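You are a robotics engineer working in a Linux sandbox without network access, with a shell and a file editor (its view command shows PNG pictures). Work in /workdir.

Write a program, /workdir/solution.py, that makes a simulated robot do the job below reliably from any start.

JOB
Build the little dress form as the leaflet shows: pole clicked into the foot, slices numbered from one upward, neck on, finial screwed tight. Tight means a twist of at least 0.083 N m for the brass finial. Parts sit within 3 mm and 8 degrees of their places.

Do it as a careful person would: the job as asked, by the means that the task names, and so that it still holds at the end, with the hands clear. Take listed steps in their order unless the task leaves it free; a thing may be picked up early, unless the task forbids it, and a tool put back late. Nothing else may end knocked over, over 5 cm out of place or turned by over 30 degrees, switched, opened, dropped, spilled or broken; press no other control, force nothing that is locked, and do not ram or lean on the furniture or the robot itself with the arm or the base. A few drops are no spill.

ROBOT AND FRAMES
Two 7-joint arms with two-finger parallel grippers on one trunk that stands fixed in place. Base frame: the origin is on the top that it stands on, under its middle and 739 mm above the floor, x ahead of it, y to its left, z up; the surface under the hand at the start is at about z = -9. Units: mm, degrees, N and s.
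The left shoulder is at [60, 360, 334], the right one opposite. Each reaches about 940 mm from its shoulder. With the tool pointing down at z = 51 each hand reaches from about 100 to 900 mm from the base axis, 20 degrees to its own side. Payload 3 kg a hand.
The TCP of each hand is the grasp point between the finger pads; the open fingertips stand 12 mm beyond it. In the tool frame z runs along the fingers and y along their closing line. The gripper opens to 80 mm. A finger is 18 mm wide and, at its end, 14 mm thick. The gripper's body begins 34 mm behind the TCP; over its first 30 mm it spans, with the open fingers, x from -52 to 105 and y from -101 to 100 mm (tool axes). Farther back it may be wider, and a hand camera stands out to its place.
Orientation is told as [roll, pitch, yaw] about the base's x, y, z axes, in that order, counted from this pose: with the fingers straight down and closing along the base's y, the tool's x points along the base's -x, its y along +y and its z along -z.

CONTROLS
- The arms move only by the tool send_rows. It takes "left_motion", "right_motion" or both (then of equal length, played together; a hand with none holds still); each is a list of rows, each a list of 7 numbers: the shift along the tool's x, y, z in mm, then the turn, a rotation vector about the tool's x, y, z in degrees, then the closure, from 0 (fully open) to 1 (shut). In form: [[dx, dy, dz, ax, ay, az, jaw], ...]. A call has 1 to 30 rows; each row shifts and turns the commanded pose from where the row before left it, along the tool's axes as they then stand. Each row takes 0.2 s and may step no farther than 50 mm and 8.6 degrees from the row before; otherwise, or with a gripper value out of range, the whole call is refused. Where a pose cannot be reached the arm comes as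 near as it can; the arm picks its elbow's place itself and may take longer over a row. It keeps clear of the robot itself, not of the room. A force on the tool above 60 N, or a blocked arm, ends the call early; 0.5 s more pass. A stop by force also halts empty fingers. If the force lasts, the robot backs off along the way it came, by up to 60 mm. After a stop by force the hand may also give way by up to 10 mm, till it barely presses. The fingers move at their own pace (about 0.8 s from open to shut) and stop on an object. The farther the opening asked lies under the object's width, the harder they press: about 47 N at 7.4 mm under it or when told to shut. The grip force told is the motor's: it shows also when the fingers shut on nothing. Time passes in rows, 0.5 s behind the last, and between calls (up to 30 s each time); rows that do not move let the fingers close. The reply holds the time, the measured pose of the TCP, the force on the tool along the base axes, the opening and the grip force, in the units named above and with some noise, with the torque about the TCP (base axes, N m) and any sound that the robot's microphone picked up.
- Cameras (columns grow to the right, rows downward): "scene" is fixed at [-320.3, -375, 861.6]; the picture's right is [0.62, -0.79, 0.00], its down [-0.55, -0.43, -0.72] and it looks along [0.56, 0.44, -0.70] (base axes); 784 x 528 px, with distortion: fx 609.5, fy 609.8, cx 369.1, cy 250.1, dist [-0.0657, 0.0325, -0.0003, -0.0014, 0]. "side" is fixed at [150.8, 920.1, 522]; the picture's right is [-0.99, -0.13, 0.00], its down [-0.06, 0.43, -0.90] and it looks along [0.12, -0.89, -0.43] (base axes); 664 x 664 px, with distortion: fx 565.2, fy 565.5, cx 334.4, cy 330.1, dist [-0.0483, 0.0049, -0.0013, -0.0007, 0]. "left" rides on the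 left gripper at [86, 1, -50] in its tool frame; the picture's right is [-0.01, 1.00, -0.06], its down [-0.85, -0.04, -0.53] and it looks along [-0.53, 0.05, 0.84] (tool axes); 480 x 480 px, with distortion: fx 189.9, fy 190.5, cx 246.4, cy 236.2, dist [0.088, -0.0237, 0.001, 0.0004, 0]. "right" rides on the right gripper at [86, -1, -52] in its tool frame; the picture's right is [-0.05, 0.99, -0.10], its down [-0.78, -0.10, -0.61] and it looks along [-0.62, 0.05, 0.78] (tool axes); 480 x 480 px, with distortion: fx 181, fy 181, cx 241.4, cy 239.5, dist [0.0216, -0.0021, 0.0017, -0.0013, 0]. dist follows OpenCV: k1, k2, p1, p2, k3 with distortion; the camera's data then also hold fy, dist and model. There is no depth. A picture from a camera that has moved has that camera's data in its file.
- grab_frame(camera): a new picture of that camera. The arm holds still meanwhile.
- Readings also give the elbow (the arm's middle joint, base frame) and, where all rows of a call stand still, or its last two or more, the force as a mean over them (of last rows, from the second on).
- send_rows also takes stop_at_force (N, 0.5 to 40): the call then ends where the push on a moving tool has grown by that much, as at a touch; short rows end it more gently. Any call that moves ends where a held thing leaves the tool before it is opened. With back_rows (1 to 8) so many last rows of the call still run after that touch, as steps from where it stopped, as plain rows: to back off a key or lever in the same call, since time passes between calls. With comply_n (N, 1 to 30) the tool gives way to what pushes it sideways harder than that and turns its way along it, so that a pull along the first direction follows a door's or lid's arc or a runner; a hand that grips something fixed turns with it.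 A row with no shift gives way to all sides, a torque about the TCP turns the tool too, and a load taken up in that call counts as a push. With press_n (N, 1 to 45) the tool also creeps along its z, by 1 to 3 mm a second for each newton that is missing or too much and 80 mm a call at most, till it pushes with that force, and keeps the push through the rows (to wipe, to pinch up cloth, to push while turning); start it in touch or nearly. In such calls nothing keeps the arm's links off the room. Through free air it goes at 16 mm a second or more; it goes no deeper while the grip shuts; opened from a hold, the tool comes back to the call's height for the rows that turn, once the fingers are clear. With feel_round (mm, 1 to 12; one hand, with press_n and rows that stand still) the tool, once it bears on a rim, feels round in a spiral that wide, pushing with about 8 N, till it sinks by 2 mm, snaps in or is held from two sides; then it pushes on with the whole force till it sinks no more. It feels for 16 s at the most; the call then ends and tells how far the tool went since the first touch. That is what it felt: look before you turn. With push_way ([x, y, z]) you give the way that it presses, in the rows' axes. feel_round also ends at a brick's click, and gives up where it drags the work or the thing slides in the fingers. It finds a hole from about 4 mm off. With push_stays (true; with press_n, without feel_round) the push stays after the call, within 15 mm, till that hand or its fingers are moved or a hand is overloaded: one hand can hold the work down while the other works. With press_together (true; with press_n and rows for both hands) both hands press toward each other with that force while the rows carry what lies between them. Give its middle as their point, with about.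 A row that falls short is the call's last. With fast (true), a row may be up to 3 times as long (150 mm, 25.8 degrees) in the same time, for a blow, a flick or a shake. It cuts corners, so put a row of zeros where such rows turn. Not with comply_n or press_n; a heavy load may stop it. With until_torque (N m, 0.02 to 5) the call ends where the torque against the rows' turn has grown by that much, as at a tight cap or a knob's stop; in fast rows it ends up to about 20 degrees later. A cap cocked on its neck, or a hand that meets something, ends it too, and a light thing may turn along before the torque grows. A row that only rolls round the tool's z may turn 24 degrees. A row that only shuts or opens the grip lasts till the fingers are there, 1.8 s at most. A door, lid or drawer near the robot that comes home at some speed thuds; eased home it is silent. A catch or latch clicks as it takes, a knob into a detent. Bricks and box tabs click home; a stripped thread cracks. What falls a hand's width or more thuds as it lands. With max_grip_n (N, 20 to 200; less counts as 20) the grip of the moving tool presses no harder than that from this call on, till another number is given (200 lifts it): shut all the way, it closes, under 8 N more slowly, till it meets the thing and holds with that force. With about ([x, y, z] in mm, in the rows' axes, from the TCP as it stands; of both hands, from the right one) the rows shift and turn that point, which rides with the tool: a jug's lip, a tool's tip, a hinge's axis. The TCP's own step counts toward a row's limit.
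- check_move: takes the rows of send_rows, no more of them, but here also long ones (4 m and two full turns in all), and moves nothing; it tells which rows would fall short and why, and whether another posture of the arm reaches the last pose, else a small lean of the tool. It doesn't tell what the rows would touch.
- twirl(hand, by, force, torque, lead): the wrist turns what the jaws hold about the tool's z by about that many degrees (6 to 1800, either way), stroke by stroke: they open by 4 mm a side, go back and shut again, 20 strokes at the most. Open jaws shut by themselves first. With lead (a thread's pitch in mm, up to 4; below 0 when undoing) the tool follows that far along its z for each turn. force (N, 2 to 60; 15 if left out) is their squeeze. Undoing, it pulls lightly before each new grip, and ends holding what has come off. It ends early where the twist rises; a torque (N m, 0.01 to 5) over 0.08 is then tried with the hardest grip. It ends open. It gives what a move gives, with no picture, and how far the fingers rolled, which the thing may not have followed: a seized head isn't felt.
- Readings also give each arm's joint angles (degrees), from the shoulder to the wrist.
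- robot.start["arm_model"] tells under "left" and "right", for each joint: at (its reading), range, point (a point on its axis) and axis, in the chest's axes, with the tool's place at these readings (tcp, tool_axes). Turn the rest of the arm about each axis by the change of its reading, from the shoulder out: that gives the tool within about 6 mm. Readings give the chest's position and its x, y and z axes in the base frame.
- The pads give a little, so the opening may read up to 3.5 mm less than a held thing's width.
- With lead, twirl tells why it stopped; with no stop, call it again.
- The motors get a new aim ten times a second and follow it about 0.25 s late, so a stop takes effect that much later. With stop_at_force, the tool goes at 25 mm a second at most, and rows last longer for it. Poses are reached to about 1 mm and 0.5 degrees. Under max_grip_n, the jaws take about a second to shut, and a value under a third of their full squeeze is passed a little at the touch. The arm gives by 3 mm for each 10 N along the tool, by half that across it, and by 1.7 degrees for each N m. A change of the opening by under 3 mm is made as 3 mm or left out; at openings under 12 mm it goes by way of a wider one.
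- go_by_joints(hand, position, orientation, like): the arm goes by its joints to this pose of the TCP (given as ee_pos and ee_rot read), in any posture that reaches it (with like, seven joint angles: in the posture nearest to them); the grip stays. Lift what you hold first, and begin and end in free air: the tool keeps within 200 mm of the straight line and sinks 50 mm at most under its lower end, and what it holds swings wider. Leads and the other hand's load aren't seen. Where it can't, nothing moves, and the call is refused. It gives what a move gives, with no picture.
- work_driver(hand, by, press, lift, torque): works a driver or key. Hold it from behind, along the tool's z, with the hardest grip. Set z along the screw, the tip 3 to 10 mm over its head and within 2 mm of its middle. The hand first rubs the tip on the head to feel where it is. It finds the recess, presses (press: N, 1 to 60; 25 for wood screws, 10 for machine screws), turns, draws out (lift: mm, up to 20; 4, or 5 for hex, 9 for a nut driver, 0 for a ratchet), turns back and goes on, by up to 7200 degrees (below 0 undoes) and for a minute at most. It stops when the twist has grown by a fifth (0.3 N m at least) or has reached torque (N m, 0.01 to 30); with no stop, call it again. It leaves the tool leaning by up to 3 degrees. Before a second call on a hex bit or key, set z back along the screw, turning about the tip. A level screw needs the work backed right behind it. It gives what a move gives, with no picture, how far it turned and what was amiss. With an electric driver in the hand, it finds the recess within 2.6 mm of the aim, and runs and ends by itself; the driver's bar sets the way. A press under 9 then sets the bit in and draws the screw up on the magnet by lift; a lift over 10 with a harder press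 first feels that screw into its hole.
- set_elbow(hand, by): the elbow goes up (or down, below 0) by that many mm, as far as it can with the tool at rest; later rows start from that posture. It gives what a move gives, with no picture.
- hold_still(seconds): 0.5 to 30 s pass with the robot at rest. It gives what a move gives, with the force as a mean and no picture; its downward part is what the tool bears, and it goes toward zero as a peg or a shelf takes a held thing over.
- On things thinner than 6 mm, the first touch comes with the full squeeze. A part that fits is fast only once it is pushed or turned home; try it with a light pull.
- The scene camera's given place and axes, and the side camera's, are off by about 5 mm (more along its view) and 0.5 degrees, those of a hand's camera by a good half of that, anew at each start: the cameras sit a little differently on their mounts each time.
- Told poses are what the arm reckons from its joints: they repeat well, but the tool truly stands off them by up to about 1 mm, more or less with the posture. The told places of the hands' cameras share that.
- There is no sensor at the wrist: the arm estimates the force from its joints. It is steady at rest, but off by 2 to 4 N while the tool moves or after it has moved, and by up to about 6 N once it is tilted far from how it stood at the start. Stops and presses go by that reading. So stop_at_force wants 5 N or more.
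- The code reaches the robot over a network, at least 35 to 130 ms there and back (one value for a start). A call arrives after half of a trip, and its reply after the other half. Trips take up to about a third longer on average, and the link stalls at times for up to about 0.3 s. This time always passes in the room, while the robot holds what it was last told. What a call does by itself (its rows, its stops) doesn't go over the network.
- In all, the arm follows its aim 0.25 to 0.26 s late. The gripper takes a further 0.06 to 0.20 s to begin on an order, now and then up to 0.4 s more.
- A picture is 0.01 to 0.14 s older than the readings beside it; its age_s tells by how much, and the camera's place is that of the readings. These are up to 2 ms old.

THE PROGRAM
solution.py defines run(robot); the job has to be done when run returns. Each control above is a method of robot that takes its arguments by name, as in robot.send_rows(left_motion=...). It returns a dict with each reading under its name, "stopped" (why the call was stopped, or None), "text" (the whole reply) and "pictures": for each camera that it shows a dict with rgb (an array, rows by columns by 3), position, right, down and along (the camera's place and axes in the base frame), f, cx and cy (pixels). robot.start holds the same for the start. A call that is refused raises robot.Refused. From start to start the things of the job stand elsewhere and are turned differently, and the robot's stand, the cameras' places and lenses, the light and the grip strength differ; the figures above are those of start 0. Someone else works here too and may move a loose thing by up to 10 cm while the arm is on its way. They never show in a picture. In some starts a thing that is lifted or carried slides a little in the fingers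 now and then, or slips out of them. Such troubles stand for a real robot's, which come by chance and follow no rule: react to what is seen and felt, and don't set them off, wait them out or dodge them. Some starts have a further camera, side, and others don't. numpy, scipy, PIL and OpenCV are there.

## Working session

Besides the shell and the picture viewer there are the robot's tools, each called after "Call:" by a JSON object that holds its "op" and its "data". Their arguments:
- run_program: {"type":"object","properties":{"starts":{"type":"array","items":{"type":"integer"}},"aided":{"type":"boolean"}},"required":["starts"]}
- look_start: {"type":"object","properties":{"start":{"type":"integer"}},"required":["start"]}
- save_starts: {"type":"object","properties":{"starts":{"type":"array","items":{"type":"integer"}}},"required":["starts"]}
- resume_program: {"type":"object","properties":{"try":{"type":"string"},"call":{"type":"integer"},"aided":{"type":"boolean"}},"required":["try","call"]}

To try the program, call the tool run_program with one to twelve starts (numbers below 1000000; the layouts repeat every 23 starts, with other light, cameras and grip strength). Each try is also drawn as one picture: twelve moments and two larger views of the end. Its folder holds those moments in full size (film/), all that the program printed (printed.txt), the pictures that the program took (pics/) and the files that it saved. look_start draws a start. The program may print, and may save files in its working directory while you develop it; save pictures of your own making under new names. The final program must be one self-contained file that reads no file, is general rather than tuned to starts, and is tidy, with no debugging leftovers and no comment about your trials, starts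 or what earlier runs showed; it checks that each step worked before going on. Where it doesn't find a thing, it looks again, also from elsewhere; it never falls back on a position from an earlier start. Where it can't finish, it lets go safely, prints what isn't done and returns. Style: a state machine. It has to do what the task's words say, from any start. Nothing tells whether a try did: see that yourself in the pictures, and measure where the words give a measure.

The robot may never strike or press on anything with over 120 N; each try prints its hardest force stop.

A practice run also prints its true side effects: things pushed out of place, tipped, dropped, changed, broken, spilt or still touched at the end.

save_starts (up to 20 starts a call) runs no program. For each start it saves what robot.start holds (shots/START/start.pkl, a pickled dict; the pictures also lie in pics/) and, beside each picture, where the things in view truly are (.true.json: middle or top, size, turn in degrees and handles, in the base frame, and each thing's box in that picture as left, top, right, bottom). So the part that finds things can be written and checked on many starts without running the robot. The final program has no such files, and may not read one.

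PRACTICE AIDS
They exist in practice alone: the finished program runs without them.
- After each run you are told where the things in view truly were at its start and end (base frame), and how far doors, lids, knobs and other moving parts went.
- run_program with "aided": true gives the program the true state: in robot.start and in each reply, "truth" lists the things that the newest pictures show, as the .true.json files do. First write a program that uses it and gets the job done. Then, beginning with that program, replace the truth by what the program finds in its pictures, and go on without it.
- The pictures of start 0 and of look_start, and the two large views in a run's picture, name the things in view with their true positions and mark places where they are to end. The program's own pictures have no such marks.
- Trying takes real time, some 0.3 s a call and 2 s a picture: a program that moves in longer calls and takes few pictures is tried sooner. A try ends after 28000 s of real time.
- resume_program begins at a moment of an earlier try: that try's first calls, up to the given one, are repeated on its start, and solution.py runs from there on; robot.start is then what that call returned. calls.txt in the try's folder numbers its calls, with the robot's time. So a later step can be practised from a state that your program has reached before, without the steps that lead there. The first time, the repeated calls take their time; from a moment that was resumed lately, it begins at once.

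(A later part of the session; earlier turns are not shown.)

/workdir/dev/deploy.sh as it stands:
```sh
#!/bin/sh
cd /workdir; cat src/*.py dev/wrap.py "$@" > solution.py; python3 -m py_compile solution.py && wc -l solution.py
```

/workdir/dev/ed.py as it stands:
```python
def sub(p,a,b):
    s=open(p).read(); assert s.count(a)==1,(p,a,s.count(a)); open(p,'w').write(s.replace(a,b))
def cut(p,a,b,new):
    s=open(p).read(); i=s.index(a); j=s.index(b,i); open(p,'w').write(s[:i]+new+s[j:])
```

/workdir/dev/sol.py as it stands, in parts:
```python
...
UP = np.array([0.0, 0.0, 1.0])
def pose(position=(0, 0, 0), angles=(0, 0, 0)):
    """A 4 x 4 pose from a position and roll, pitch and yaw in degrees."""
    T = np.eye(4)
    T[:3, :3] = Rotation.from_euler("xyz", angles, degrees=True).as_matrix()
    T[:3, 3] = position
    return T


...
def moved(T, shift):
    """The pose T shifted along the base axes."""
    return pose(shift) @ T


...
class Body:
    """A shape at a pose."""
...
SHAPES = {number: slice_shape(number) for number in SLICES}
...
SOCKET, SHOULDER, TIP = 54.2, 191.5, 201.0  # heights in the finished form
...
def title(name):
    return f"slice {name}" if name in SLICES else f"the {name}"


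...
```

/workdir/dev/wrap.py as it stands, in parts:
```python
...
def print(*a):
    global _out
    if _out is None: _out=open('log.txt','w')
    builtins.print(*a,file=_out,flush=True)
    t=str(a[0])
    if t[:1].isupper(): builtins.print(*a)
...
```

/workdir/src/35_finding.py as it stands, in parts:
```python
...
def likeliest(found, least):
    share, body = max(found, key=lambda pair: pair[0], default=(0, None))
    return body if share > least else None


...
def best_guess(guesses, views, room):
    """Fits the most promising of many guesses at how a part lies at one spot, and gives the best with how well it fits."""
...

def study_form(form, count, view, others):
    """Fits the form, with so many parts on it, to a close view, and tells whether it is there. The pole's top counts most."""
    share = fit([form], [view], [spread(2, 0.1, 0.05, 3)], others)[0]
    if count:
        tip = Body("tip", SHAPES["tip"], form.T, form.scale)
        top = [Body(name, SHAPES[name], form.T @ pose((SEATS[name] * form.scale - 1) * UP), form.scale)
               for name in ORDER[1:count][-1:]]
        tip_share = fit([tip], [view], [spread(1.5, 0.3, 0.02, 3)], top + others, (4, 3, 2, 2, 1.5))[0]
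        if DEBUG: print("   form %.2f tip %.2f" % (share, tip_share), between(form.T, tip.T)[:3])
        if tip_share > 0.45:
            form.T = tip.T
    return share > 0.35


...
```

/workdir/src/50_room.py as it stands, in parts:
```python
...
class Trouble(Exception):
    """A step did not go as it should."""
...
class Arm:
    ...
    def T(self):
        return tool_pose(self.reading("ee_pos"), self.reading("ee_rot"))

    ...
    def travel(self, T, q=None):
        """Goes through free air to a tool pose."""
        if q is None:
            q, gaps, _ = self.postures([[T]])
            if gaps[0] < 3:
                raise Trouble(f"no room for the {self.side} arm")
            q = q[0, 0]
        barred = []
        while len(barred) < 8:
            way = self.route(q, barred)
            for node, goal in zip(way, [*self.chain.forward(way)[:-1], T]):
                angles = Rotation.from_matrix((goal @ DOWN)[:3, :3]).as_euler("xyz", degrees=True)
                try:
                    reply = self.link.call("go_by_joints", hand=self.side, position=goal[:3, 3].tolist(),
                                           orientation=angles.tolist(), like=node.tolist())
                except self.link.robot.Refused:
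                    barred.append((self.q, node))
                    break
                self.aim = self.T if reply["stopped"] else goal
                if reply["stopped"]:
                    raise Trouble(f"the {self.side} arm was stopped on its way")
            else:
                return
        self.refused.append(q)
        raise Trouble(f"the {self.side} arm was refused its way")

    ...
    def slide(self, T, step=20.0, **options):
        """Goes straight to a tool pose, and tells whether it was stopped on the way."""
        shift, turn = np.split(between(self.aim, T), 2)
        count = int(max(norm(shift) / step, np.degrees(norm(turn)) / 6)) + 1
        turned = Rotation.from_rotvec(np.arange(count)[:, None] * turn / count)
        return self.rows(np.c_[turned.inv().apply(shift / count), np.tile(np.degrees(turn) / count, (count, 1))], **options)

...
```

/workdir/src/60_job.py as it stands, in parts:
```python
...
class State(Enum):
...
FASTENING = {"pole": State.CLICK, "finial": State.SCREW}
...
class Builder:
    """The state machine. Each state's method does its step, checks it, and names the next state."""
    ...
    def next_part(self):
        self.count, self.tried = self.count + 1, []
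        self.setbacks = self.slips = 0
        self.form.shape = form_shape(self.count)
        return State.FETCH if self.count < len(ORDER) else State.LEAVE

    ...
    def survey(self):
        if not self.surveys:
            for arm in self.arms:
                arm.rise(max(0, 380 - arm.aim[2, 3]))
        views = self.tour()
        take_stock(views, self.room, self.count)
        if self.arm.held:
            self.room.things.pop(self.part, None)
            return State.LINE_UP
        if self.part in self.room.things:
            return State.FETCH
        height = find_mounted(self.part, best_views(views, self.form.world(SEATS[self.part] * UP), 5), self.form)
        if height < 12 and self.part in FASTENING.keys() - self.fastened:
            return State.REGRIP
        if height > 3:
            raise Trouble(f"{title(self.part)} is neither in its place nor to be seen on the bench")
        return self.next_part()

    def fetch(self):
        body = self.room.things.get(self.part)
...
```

Call:
{"op": "resume_program", "data": {"try": "038_start13", "call": 382}}

```text
start 13: the program ran to its end; ended at 652 s after 15 calls; force stops 0; side effects: none; picture: runs/041_start13/film.png
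truly, at the start (base frame, mm): iron foot middle [289.0, 6.0, 32.0], turned -179.0 degrees; number one slice middle [376.0, -186.0, 11.0], turned -156.0 degrees; number two slice middle [370.0, 328.0, 11.0], turned 165.0 degrees; number three slice middle [162.0, -4.0, 11.0], turned 179.0 degrees; number four slice middle [447.0, 188.0, 11.0], turned -167.0 degrees; number five slice middle [226.0, 352.0, 11.0], turned 132.0 degrees; number six slice middle [165.0, -146.0, 11.0], turned -124.0 degrees; number seven slice middle [320.0, 178.0, 11.0], turned 100.0 degrees; number eight slice middle [400.0, -312.0, 11.0], turned 73.0 degrees; wooden neck middle [300.0, 277.0, 12.0], turned 12.0 degrees; flat pole middle [393.0, -96.0, 96.0], turned 81.0 degrees; brass finial middle [463.0, 338.0, 18.0], turned -42.0 degrees; leaflet middle [592.0, 19.0, 130.0], turned -98.0 degrees; orange t-shirt middle [365.0, 547.0, 28.0], its own corners (two of the hem, then the upper outer ends) [[373.0, 511.0, 4.0], [380.0, 538.0, -2.0], [457.0, 591.0, -2.0], [260.0, 535.0, -2.0]], the middle of its top edge [353.0, 593.0, -1.0], 21% lying open; blue work board middle [316.0, 27.0, 13.0], turned -99.0 degrees
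truly, at the end (base frame, mm): iron foot middle [286.0, 4.0, 32.0], turned 178.0 degrees; number one slice middle [286.0, 3.0, 69.0], turned 178.0 degrees; number two slice middle [286.0, 4.0, 85.0], turned 178.0 degrees; number three slice middle [286.0, 4.0, 101.0], turned 178.0 degrees; number four slice middle [286.0, 3.0, 117.0], turned 178.0 degrees; number five slice middle [285.0, 4.0, 133.0], turned 179.0 degrees; number six slice middle [285.0, 4.0, 148.0], turned 179.0 degrees; number seven slice middle [285.0, 4.0, 164.0], turned -2.0 degrees; number eight slice middle [285.0, 4.0, 180.0], turned -2.0 degrees; wooden neck middle [285.0, 4.0, 197.0], turned -2.0 degrees; flat pole middle [286.0, 4.0, 128.0], turned 178.0 degrees; brass finial middle [286.0, 4.0, 223.0], turned -173.0 degrees; blue work board middle [316.0, 27.0, 13.0], turned -99.0 degrees; leaflet middle [592.0, 19.0, 130.0], turned -98.0 degrees
X 0.62 [ 2.3  6.  16. ] 60.7 
X 0.37 [ 2.8  3.2 13.6] 60.7 
X 0.83 [ 2.4  3.3 13.2] 61.3 
X 1.27 [ 2.2  3.9 13.2] 61.2 
X 1.25 [-0.6  3.5 14.2] 60.3 
X 1.07 [ 1.3  3.7 14.6] 60.9 
X 0.96 [ 1.6  0.3 10.5] 60.9 
X 0.87 [ 2.5  2.1 11.4] 60.7 
X open 0.16
```

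```bash
cd /workdir && python3 - <<'E'
exec(open('dev/ed.py').read())
J='src/60_job.py'; F='src/35_finding.py'; R='src/50_room.py'
sub(F,'''def study_form(''','''def find_perched(name, views, room):
    """A slice or the neck that has stayed on the pole's shoulder; None if it is not there."""
    form = room.things["form"]
    guesses = [Body(name, SHAPES[name], form.T @ pose(SHOULDER * form.scale * UP, (0, 0, yaw)), form.scale)
               for yaw in range(0, 180, 15)]
    return likeliest([best_guess(guesses, views, room)], 0.55)


def study_form(''')
sub(J,'''        if height > 3:
            raise Trouble(f"{title(self.part)} is neither in its place nor to be seen on the bench")
        return self.next_part()

    def fetch''','''        if height < 3:
            return self.next_part()
        perched = None if self.part in FASTENING else find_perched(self.part, views, self.room)
        if perched is None:
            raise Trouble(f"{title(self.part)} is neither in its place nor to be seen elsewhere")
        self.room.things[self.part] = perched
        return State.FETCH

    def fetch''')
sub(R,'''raise Trouble(f"the {self.side} arm was stopped on its way")''','''raise Trouble(f"the {self.side} arm was stopped on its way: {reply['stopped']}")''')
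E
cat > dev/perch.py <<'E'
# leaves each listed part once on the pole's shoulder
_lower=Builder.lower; _done=set()
def lower(self):
    arm=self.arm
    if self.part in (2,5,8,'neck') and self.part not in _done:
        _done.add(self.part); _,entry,deep=self.way
        turn=self.form.T@pose(angles=(0,0,25))@inv(self.form.T)
        arm.slide(turn@moved(entry,4*UP)); arm.slide(turn@moved(entry,-8*UP),3); print('Dropped',self.part)
        return State.INSPECT
    return _lower(self)
Builder.lower=lower
E
dev/deploy.sh dev/perch.py
```

```text
2026 solution.py
```

Call:
{"op": "run_program", "data": {"starts": [50,55], "aided": true}}

```text
start 50: the program ran to its end; ended at 893 s after 526 calls; force stops 0; side effects: none; picture: runs/042_start50/film.png
truly, at the start (base frame, mm): iron foot middle [334.0, 4.0, 29.0], turned -179.0 degrees; number one slice middle [432.0, -175.0, 9.0], turned -126.0 degrees; number two slice middle [226.0, 159.0, 8.0], turned -115.0 degrees; number three slice middle [453.0, -27.0, 9.0], turned 0.0 degrees; number four slice middle [370.0, 208.0, 9.0], turned -149.0 degrees; number five slice middle [472.0, 140.0, 9.0], turned 155.0 degrees; number six slice middle [244.0, -215.0, 9.0], turned 46.0 degrees; number seven slice middle [261.0, -89.0, 9.0], turned 80.0 degrees; number eight slice middle [415.0, -340.0, 9.0], turned 48.0 degrees; wooden neck middle [290.0, 296.0, 10.0], turned 41.0 degrees; flat pole middle [445.0, -113.0, 89.0], turned 85.0 degrees; brass finial middle [247.0, 325.0, 14.0], turned -128.0 degrees; leaflet middle [638.0, -47.0, 129.0], turned -94.0 degrees; orange t-shirt middle [374.0, 519.0, 27.0], its own corners (two of the hem, then the upper outer ends) [[384.0, 483.0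, 3.0], [390.0, 510.0, -2.0], [463.0, 569.0, -3.0], [270.0, 499.0, -2.0]], the middle of its top edge [359.0, 563.0, -2.0], 21% lying open; blue work board middle [364.0, -4.0, 11.0], turned -95.0 degrees
truly, at the end (base frame, mm): iron foot middle [334.0, 6.0, 29.0], turned 173.0 degrees; number one slice middle [334.0, 6.0, 63.0], turned 173.0 degrees; number two slice middle [335.0, 6.0, 78.0], turned 175.0 degrees; number three slice middle [335.0, 6.0, 93.0], turned -7.0 degrees; number four slice middle [335.0, 5.0, 108.0], turned 173.0 degrees; number five slice middle [335.0, 6.0, 123.0], turned 173.0 degrees; number six slice middle [334.0, 6.0, 137.0], turned -7.0 degrees; number seven slice middle [334.0, 6.0, 152.0], turned -6.0 degrees; number eight slice middle [335.0, 6.0, 167.0], turned 173.0 degrees; wooden neck middle [335.0, 6.0, 183.0], turned -7.0 degrees; flat pole middle [334.0, 6.0, 119.0], turned 173.0 degrees; brass finial middle [334.0, 6.0, 207.0], turned 147.0 degrees
Dropped 2
INSPECT: slice 2 is not to be seen in its place
Dropped 5
INSPECT: slice 5 is not to be seen in its place
Dropped 8
INSPECT: slice 8 is not to be seen in its place
Dropped neck
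The dress form is built.

start 55: the program ran to its end; ended at 975 s after 544 calls; force stops 0; side effects: none; picture: runs/042_start55/film.png
truly, at the start (base frame, mm): iron foot middle [382.0, -170.0, 26.0], turned -92.0 degrees; number one slice middle [446.0, 27.0, 6.0], turned 91.0 degrees; number two slice middle [265.0, -166.0, 6.0], turned 117.0 degrees; number three slice middle [229.0, 67.0, 6.0], turned 104.0 degrees; number four slice middle [383.0, 218.0, 1.0], turned -24.0 degrees; number five slice middle [381.0, -287.0, 6.0], turned -14.0 degrees; number six slice middle [369.0, -36.0, 6.0], turned -115.0 degrees; number seven slice middle [406.0, -413.0, 6.0], turned -3.0 degrees; number eight slice middle [559.0, -432.0, 5.0], turned 19.0 degrees; wooden neck middle [453.0, 104.0, 7.0], turned 129.0 degrees; flat pole middle [476.0, -249.0, 86.0], turned -86.0 degrees; brass finial middle [281.0, 173.0, 11.0], turned -40.0 degrees; leaflet middle [636.0, -98.0, 126.0], turned -84.0 degrees; orange t-shirt middle [289.0, 371.0, 24.0], its own corners (two of the hem, then the upper outer ends) [[306.0, 339.0, 0.0], [306.0, 366.0, -6.0], [367.0, 438.0, -6.0], [191.0, 333.0, -6.0]], the middle of its top edge [266.0, 413.0, -5.0], 21% lying open; blue work board middle [375.0, -156.0, 8.0], turned -84.0 degrees
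truly, at the end (base frame, mm): iron foot middle [383.0, -168.0, 26.0], turned -94.0 degrees; number one slice middle [383.0, -168.0, 61.0], turned 86.0 degrees; number two slice middle [383.0, -168.0, 76.0], turned -93.0 degrees; number three slice middle [383.0, -168.0, 91.0], turned -93.0 degrees; number four slice middle [383.0, -168.0, 106.0], turned -94.0 degrees; number five slice middle [383.0, -168.0, 120.0], turned -94.0 degrees; number six slice middle [383.0, -168.0, 135.0], turned 86.0 degrees; number seven slice middle [383.0, -168.0, 150.0], turned 87.0 degrees; number eight slice middle [383.0, -168.0, 166.0], turned -94.0 degrees; wooden neck middle [383.0, -168.0, 182.0], turned -94.0 degrees; flat pole middle [383.0, -168.0, 116.0], turned -94.0 degrees; brass finial middle [383.0, -168.0, 206.0], turned -168.0 degrees
Dropped 2
INSPECT: slice 2 is not to be seen in its place
SURVEY: slice 2 is neither in its place nor to be seen elsewhere
Dropped 5
INSPECT: slice 5 is not to be seen in its place
Dropped 8
INSPECT: slice 8 is not to be seen in its place
Dropped neck
The dress form is built.
```

```bash
cd /workdir && ls src dev && wc -l src/*.py && cat dev/deploy.sh && grep -n "DEBUG\|\.cost" src/*.py
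```

```text
dev:
aid.py
base.py
brief.py
build.sh
calls.py
closeups.py
data.py
deploy.sh
drop1.py
drop2.py
drops.py
ed.py
edges.py
exp.py
exp_self.py
fallen.py
fallen1.py
feas.py
fetches.py
firsts.py
keep
lay.py
learn.py
mkresume.py
mounted.py
moved.py
only_survey.py
ov.py
part.sh
perch.py
poler.py
poles.py
res.py
right.py
sheet.py
sol.py
survey_collect.py
sv.py
t_load.py
twists.py
v0.py
vt.py
w.py
wrap.py

src:
00_head.py
10_geometry.py
20_shapes.py
30_views.py
35_finding.py
40_kinematics.py
50_room.py
55_grips.py
60_job.py
   16 src/00_head.py
  201 src/10_geometry.py
   88 src/20_shapes.py
  227 src/30_views.py
  434 src/35_finding.py
  114 src/40_kinematics.py
  320 src/50_room.py
  221 src/55_grips.py
  330 src/60_job.py
 1951 total
#!/bin/sh
cd /workdir; cat src/*.py dev/wrap.py "$@" > solution.py; python3 -m py_compile solution.py && wc -l solution.py
src/35_finding.py:212:            if DEBUG and share > 0.5: print("   slice", body.name, np.array([likeness[k], share, shown(INK[body.name], body, seen[:3])]))
src/35_finding.py:244:    if DEBUG: print("   guess", body.name, body.middle, [round(max([float(s) for s, b in found if b.upright == u] or [0]), 2) for u in (1, 0)])
src/35_finding.py:311:    if DEBUG: print("   pole", [round(float(share), 2) for share, _ in found])
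src/35_finding.py:319:    if DEBUG: print("   studs", np.array([shown(SHAPES["stud"], body, views) for body in ends]))
src/35_finding.py:359:    if DEBUG: print("   recognise", body.name, round(share, 2))
src/35_finding.py:365:    if DEBUG: print("   reads", np.round(list(reads.values()), 2), round(shown(INK[body.name], body, [view]), 2))
src/35_finding.py:375:    if DEBUG: print("   mounted", name, round(share, 2), between(seat, body.T)[:3])
src/35_finding.py:395:        if DEBUG: print("   form %.2f tip %.2f" % (share, tip_share), between(form.T, tip.T)[:3])
src/35_finding.py:425:        if DEBUG: print("   load", len(found), round(found[-1][0], 2), between(DOWN, inv(view.tool) @ body.T)[:3])
src/35_finding.py:432:DEBUG = False
src/55_grips.py:152:    choose_grip.cost = least
src/60_job.py:194:            if DEBUG: print("   lowered %.1f" % depth, shift[:2], "off", (arm.T @ arm.held.T - entry @ arm.held.T)[:2, 3])
src/60_job.py:260:        if DEBUG: print("   twist %.2f/%.2f" % (self.twists[-1] + doubt, doubt), arm.reading("wrist_force"), arm.T[:3, 3], arm.q[6])
```

```bash
cd /workdir && cat src/60_job.py
```

```text
# ---------------------------------------------------------------- the job

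class State(Enum):
    SURVEY = auto()    # look the bench over and find everything on it
    FETCH = auto()     # take up the next part
    SET_DOWN = auto()  # lay it on a free spot, so that it can be taken better
    LINE_UP = auto()   # bring it over the form
    LOWER = auto()     # put it into the foot, over the pole or onto the stud
    REGRIP = auto()    # take a new hold of the pole or the finial where it stands on the form
    CLICK = auto()     # push the pole home
    SCREW = auto()     # run the finial down its thread by one stroke
    TIGHTEN = auto()   # twist it on, and feel whether it is tight
    INSPECT = auto()   # let go, and see that the part sits in its place
    RECOVER = auto()   # get the hand free after a step went wrong
    LEAVE = auto()     # let go and take the hands away
    DONE = auto()


FASTENING = {"pole": State.CLICK, "finial": State.SCREW}

# Slices that narrow upward by so many mm a side squeeze out of a hard grip on their sides, or even out of a light one.
TAPERED, STEEP = 2.5, 6.0

# Where the left hand looks from, as position and roll, pitch and yaw; the right hand mirrors it.
OUTLOOKS = np.array([(400, 300, 250, 0, 0, 60), (340, 60, 240, 0, 20, 0), (380, 300, 240, 0, -20, -90),
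                     (380, 40, 230, 0, 35, -90), (340, 140, 250, 0, 15, -180)], float)


class Builder:
    """The state machine. Each state's method does its step, checks it, and names the next state."""

    PATIENCE = 8  # setbacks with one part
    TIGHT = 0.083  # N m
    DOUBT, CROSSTALK = 0.03, 0.06  # how far a feel of the twist may be off, in N m and in N m for each N of sideways push

    def __init__(self, robot):
        self.link = Link(robot)
        self.arms = [Arm(side, self.link) for side in ("left", "right")]
        self.room = Room([arm.chain.shoulder for arm in self.arms])
        for arm, other in zip(self.arms, self.arms[::-1]):
            arm.room, arm.other = self.room, other
        self.count = self.surveys = 0
        self.setbacks = self.slips = 0  # with the present part
        self.twists = []       # the least twist that the finial can have had, stroke by stroke
        self.tried = []        # the grips used on the present part
        self.fastened = set()  # the parts that were felt to be fast
        self.way = None        # the tool's poses from over the form down onto it
        self.axis = DOWN       # the finial's pose in the tool's frame while it is turned

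    @property
    def part(self):
        return ORDER[self.count]

    @property
    def form(self):
        return self.room.things["form"]

    @property
    def slippery(self):
        """Whether the present part, lying face up, has to be taken by its bottom edge."""
        return taper(self.part) > (TAPERED if self.slips else STEEP)

    def run(self, state=State.SURVEY):
        while state is not State.DONE:
            try:
                if self.setbacks > self.PATIENCE and state is not State.RECOVER:
                    state = State.LEAVE
                state = getattr(self, state.name.lower())()
            except (Trouble, self.link.robot.Refused) as trouble:
                print(f"{state.name}: {trouble}")
                self.setbacks += 1
                state = {State.LEAVE: State.DONE, State.RECOVER: State.LEAVE}.get(state, State.RECOVER)
        left = ORDER[self.count:]
        print("Not done: " + ", ".join(map(title, left)) if left else "The dress form is built.")

    def next_part(self):
        self.count, self.tried = self.count + 1, []
        self.setbacks = self.slips = 0
        self.form.shape = form_shape(self.count)
        return State.FETCH if self.count < len(ORDER) else State.LEAVE

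    def tour(self):
        """Pictures of the bench from both hands, from somewhat other places each time."""
        chance, views = np.random.default_rng(self.surveys), []
        for arm in (self.arm, self.arm.other):
            arm.other.stow()
            if not arm.held:
                arm.set_jaws(80)
            for outlook in OUTLOOKS + bool(self.surveys) * chance.uniform(-1, 1, OUTLOOKS.shape) * [50, 50, 10, 0, 5, 20]:
                outlook = outlook * [1, arm.outward, 1, 1, 1, arm.outward]
                T = tool_pose(outlook[:3] + 30 * UP * bool(self.count), outlook[3:])
                q, gaps, _ = arm.postures([[T]])
                if gaps[0] > 10:
                    arm.travel(T, q[0, 0])
                    views.append(arm.look(arm.held))
        self.surveys += 1
        return views

    def survey(self):
        if not self.surveys:
            for arm in self.arms:
                arm.rise(max(0, 380 - arm.aim[2, 3]))
        views = self.tour()
        take_stock(views, self.room, self.count)
        if self.arm.held:
            self.room.things.pop(self.part, None)
            return State.LINE_UP
        if self.part in self.room.things:
            return State.FETCH
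        height = find_mounted(self.part, best_views(views, self.form.world(SEATS[self.part] * UP), 5), self.form)
        if height < 12 and self.part in FASTENING.keys() - self.fastened:
            return State.REGRIP
        if height < 3:
            return self.next_part()
        perched = None if self.part in FASTENING else find_perched(self.part, views, self.room)
        if perched is None:
            raise Trouble(f"{title(self.part)} is neither in its place nor to be seen elsewhere")
        self.room.things[self.part] = perched
        return State.FETCH

    def fetch(self):
        body = self.room.things.get(self.part)
        if body is None:
            return State.SURVEY
        holds = [Hold.LOW, Hold.WALL] * (self.slippery and body.upright) + [Hold.SIDES, Hold.SNUG]
        holds += [Hold.WALL] * (body.name in SLICES)
        grip = next(filter(None, (choose_grip(self.arms, self.room, body, hold, self.tried) for hold in holds)), None)
        if grip is None:
            raise Trouble(f"no hand can get at {title(body.name)}")
        self.arm = arm = grip.arm
        arm.other.stow()
        arm.set_jaws(grip.opening)
        arm.travel(way_out(grip.tool(body))[-1], grip.q)
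        if not recognise(body, arm.look(), self.room.others(body.name), spread(2, 0.3, 0.5, 3)):
            raise Trouble(f"{title(body.name)} is not where it was")
        down, lifted, free = way_out(grip.tool(body))
        arm.slide(lifted)
        touch = 1.5 * (grip.hold is Hold.WALL)
        if arm.slide(moved(down, -touch * UP), 5, stop_at_force=7) and arm.T[2, 3] > down[2, 3] + 2.5:
            self.tried.append(grip)
            raise Trouble(f"the fingers met something on the way to {title(body.name)}")
        gentle = taper(body.name) * body.T[2, 2] > TAPERED and grip.hold in (Hold.SIDES, Hold.SNUG)
        arm.set_jaws(min(body.breadth, grip.opening - 4) - 11, 20 if gentle else 200)
        if not arm.gripping:
            raise Trouble(f"the fingers missed {title(body.name)}")
        self.tried.append(grip)
        arm.held = body.at(inv(arm.T) @ body.T)
        if arm.slide(lifted, 10) or arm.slide(free) or not arm.gripping:
            self.slips += 1
            raise Trouble(f"{title(body.name)} did not come up")
        del self.room.things[body.name]
        self.check_load()
        return State.LINE_UP

    def check_load(self):
        """Sees how the part lies in the fingers, and gives the view."""
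        view = self.arm.look()
        held = study_load(self.arm.held, view) if self.arm.gripping else None
        if held is None:
            raise Trouble(f"{title(self.part)} is not in the fingers as it should be")
        self.arm.held = held
        return view

    def line_up(self):
        arm = self.arm
        arm.other.stow()
        ways = mount_ways(arm, self.form, arm.held)
        q, gaps, costs = arm.postures(ways, opening=arm.release)
        costs = strain(gaps, costs) + np.abs(q[:, 0] - arm.q).max(1) / 100
        if np.isinf(costs.min()) or not can_mount(arm.held):
            return State.SET_DOWN
        k = costs.argmin()
        arm.travel(ways[k][0], q[k, 0])
        view = self.check_load()
        if not study_form(self.form, self.count, view, [arm.held.at(view.tool @ arm.held.T), *self.room.others("form")]):
            self.setbacks += 1
            return State.SURVEY
        self.way = mount_ways(arm, self.form, arm.held)[k]
        if arm.slide(moved(self.way[1], 12 * UP)):
            raise Trouble(f"{title(self.part)} did not get over the form")
        return State.LOWER

    def lower(self):
        """Where the part comes down on a rim, it is lifted a little and tried at spots round about."""
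        arm, (_, entry, deep), depth = self.arm, self.way, -1
        rim, inside, beyond = {"pole": (0, 14, 3), "finial": (0, 1, 3)}.get(self.part, (TIP - SHOULDER, 20, 0))
        self.link.sounds = ""
        ring = apply(pose(angles=(0, 0, 30 * self.setbacks)), disc(0.8 + 0.6 * (self.setbacks % 2), 0, 5))
        for shift in np.vstack([np.zeros((2, 3)), ring]):
            arm.slide_exactly(moved(entry, shift + (3 - depth) * UP))
            arm.slide(moved(deep, shift - beyond * UP), 3, stop_at_force=7)
            depth = entry[2, 3] - arm.T[2, 3]
            if DEBUG: print("   lowered %.1f" % depth, shift[:2], "off", (arm.T @ arm.held.T - entry @ arm.held.T)[:2, 3])
            if not arm.gripping or depth < rim - 4:
                break
            if depth > inside:
                self.axis = arm.held.T
                aslant = self.part == "pole" and (tilt_of(arm.T) > 12 or arm.held.T[2, 3] < 135 * arm.held.scale)
                return State.REGRIP if aslant else FASTENING.get(self.part, State.INSPECT)
            arm.rise(3)
        raise Trouble(f"{title(self.part)} did not go onto the form")

    def regrip(self):
        arm, name = self.arm, self.part
        point = self.form.world((SHOULDER + (14.5 if name == "finial" else -15)) * UP)
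        if arm.held:
            arm.let_go()
            arm.slide(arm.aim @ pose(-30 * UP))
        if norm(arm.T[:3, 3] - point) < 20 and tilt_of(arm.T) < 6:
            arm.roll(-arm.roll_room(-1), 20)
        else:
            ways = [[tool_pose(point + rise * UP, (0, 0, yaw)) for rise in (0, 50)] for yaw in range(0, 360, 30)]
            arm.other.stow()
            _, k, q = cheapest(arm, ways, np.zeros(len(ways)), 44)
            if k is None:
                self.arm = arm.other
                raise Trouble(f"no room for the {arm.side} hand over the form")
            arm.set_jaws(44)
            arm.travel(ways[k][1], q)
        tool = tool_pose(point, (0, 0, yaw_of(arm.aim @ DOWN)))
        if arm.slide(tool, 5, stop_at_force=7):
            raise Trouble(f"the fingers met something on the way to {title(name)}")
        arm.set_jaws(0, 30 if name == "finial" and len(self.twists) < 20 else 200)
        if not arm.gripping:
            raise Trouble(f"the fingers missed {title(name)}")
        self.axis = DOWN
        return FASTENING[name]

    def click(self):
        arm, rest = self.arm, self.arm.aim
        arm.held = None
        while "snap" not in self.link.sounds and arm.aim[2, 3] > rest[2, 3] - 35:
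            missing = 54 - arm.reading("wrist_force")[2]
            if missing < 3 or arm.rise(-min(6, missing / 4), 2):
                break
        pushed = arm.reading("wrist_force")[2]
        arm.slide(moved(rest, (arm.T[2, 3] - rest[2, 3]) * UP), 5)
        if "snap" not in self.link.sounds and pushed < 48:
            raise Trouble("the pole did not click")
        self.fastened.add("pole")
        return State.INSPECT

    def screw(self):
        arm = self.arm
        arm.held = None
        arm.rise(-2)
        arm.roll(arm.roll_room(1) - 10, 8, self.axis, until_torque=0.2)
        return State.TIGHTEN

    def tighten(self):
        """The twist on the finial is the torque that goes when the fingers open. It has to be felt twice."""
        arm = self.arm
        arm.rise(arm.T[2, 3] - arm.aim[2, 3])
        arm.roll(8, 2, self.axis)
        force, torque = arm.reading("wrist_force"), arm.reading("wrist_torque")
        arm.set_jaws(arm.width + 12)
        doubt = self.DOUBT + self.CROSSTALK * norm((force - arm.reading("wrist_force"))[:2])
        self.twists.append((torque - arm.reading("wrist_torque"))[2] - doubt)
        if DEBUG: print("   twist %.2f/%.2f" % (self.twists[-1] + doubt, doubt), arm.reading("wrist_force"), arm.T[:3, 3], arm.q[6])
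        if sum(twist > self.TIGHT for twist in self.twists[-4:]) > 1:
            self.fastened.add("finial")
            return State.INSPECT
        if not len(self.twists) % 25:
            self.setbacks += 3
            raise Trouble("the finial does not get tight")
        arm.rise(6)
        return State.REGRIP

    def inspect(self):
        arm, form = self.arm, self.form
        arm.let_go()
        arm.rise(form.world((TIP + (50 if self.part == "finial" else 34)) * UP)[2] - arm.aim[2, 3])
        if find_mounted(self.part, [arm.look()], form) > 3:
            raise Trouble(f"{title(self.part)} is not to be seen in its place")
        return self.next_part()

    def set_down(self):
        arm = self.arm
        tool, q = choose_rest(arm, self.room, self.slippery and arm.held.T[2, 2] < 0)
        down, lifted, free = way_out(tool)
        arm.travel(free, q)
        arm.slide(lifted, 5, stop_at_force=7) or arm.slide(down, 5, stop_at_force=7)
        body = arm.held.at(down @ arm.held.T)
        arm.let_go()
        arm.slide(moved(lifted, max(0, arm.T[2, 3] - down[2, 3]) * UP))
        arm.slide(free)
        self.setbacks += 1
        return self.refind(body.at(pose([*body.T[:2, 3], self.room.board[2, 3]], (0, 0, yaw_of(body.T)))))

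    def refind(self, body):
        """Looks whether a part lies about where the hand left it."""
        view = self.arm.look()
        if body.name in SLICES:
            body.T = read_marks(view, [body.name], body.T, body.scale, 30, span(60, 5))[body.name][1]
            settle(body, [view], self.room)
        if not recognise(body, view, self.room.others(body.name), spread(3, 0.3, 0.5, 5)):
            return State.SURVEY
        self.room.things[body.name] = body
        return State.FETCH

    def recover(self):
        arm = self.arm
        self.link.call("hold_still", seconds=1)
        if arm.held and arm.gripping:
            self.room.things.pop(self.part, None)
            arm.withdraw(45)
            return State.LINE_UP if self.setbacks % 3 else State.SET_DOWN
        arm.let_go()
        arm.withdraw(40)
        arm.set_jaws(70)
        body = self.room.things.get(self.part)
        return self.refind(body.at(body.T)) if body else State.SURVEY

    def leave(self):
        arm = self.arm
        if arm.held and arm.gripping:
            try:
                self.set_down()
            except Trouble:
                arm.rise(self.room.board[2, 3] - arm.held.at(arm.T @ arm.held.T).outline[:, 2].min(), 5, stop_at_force=6)
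        arm.let_go()
        arm.withdraw(40)
        arm.stow()
        arm.other.stow()
        return State.DONE


def run(robot):
    Builder(robot).run()
```

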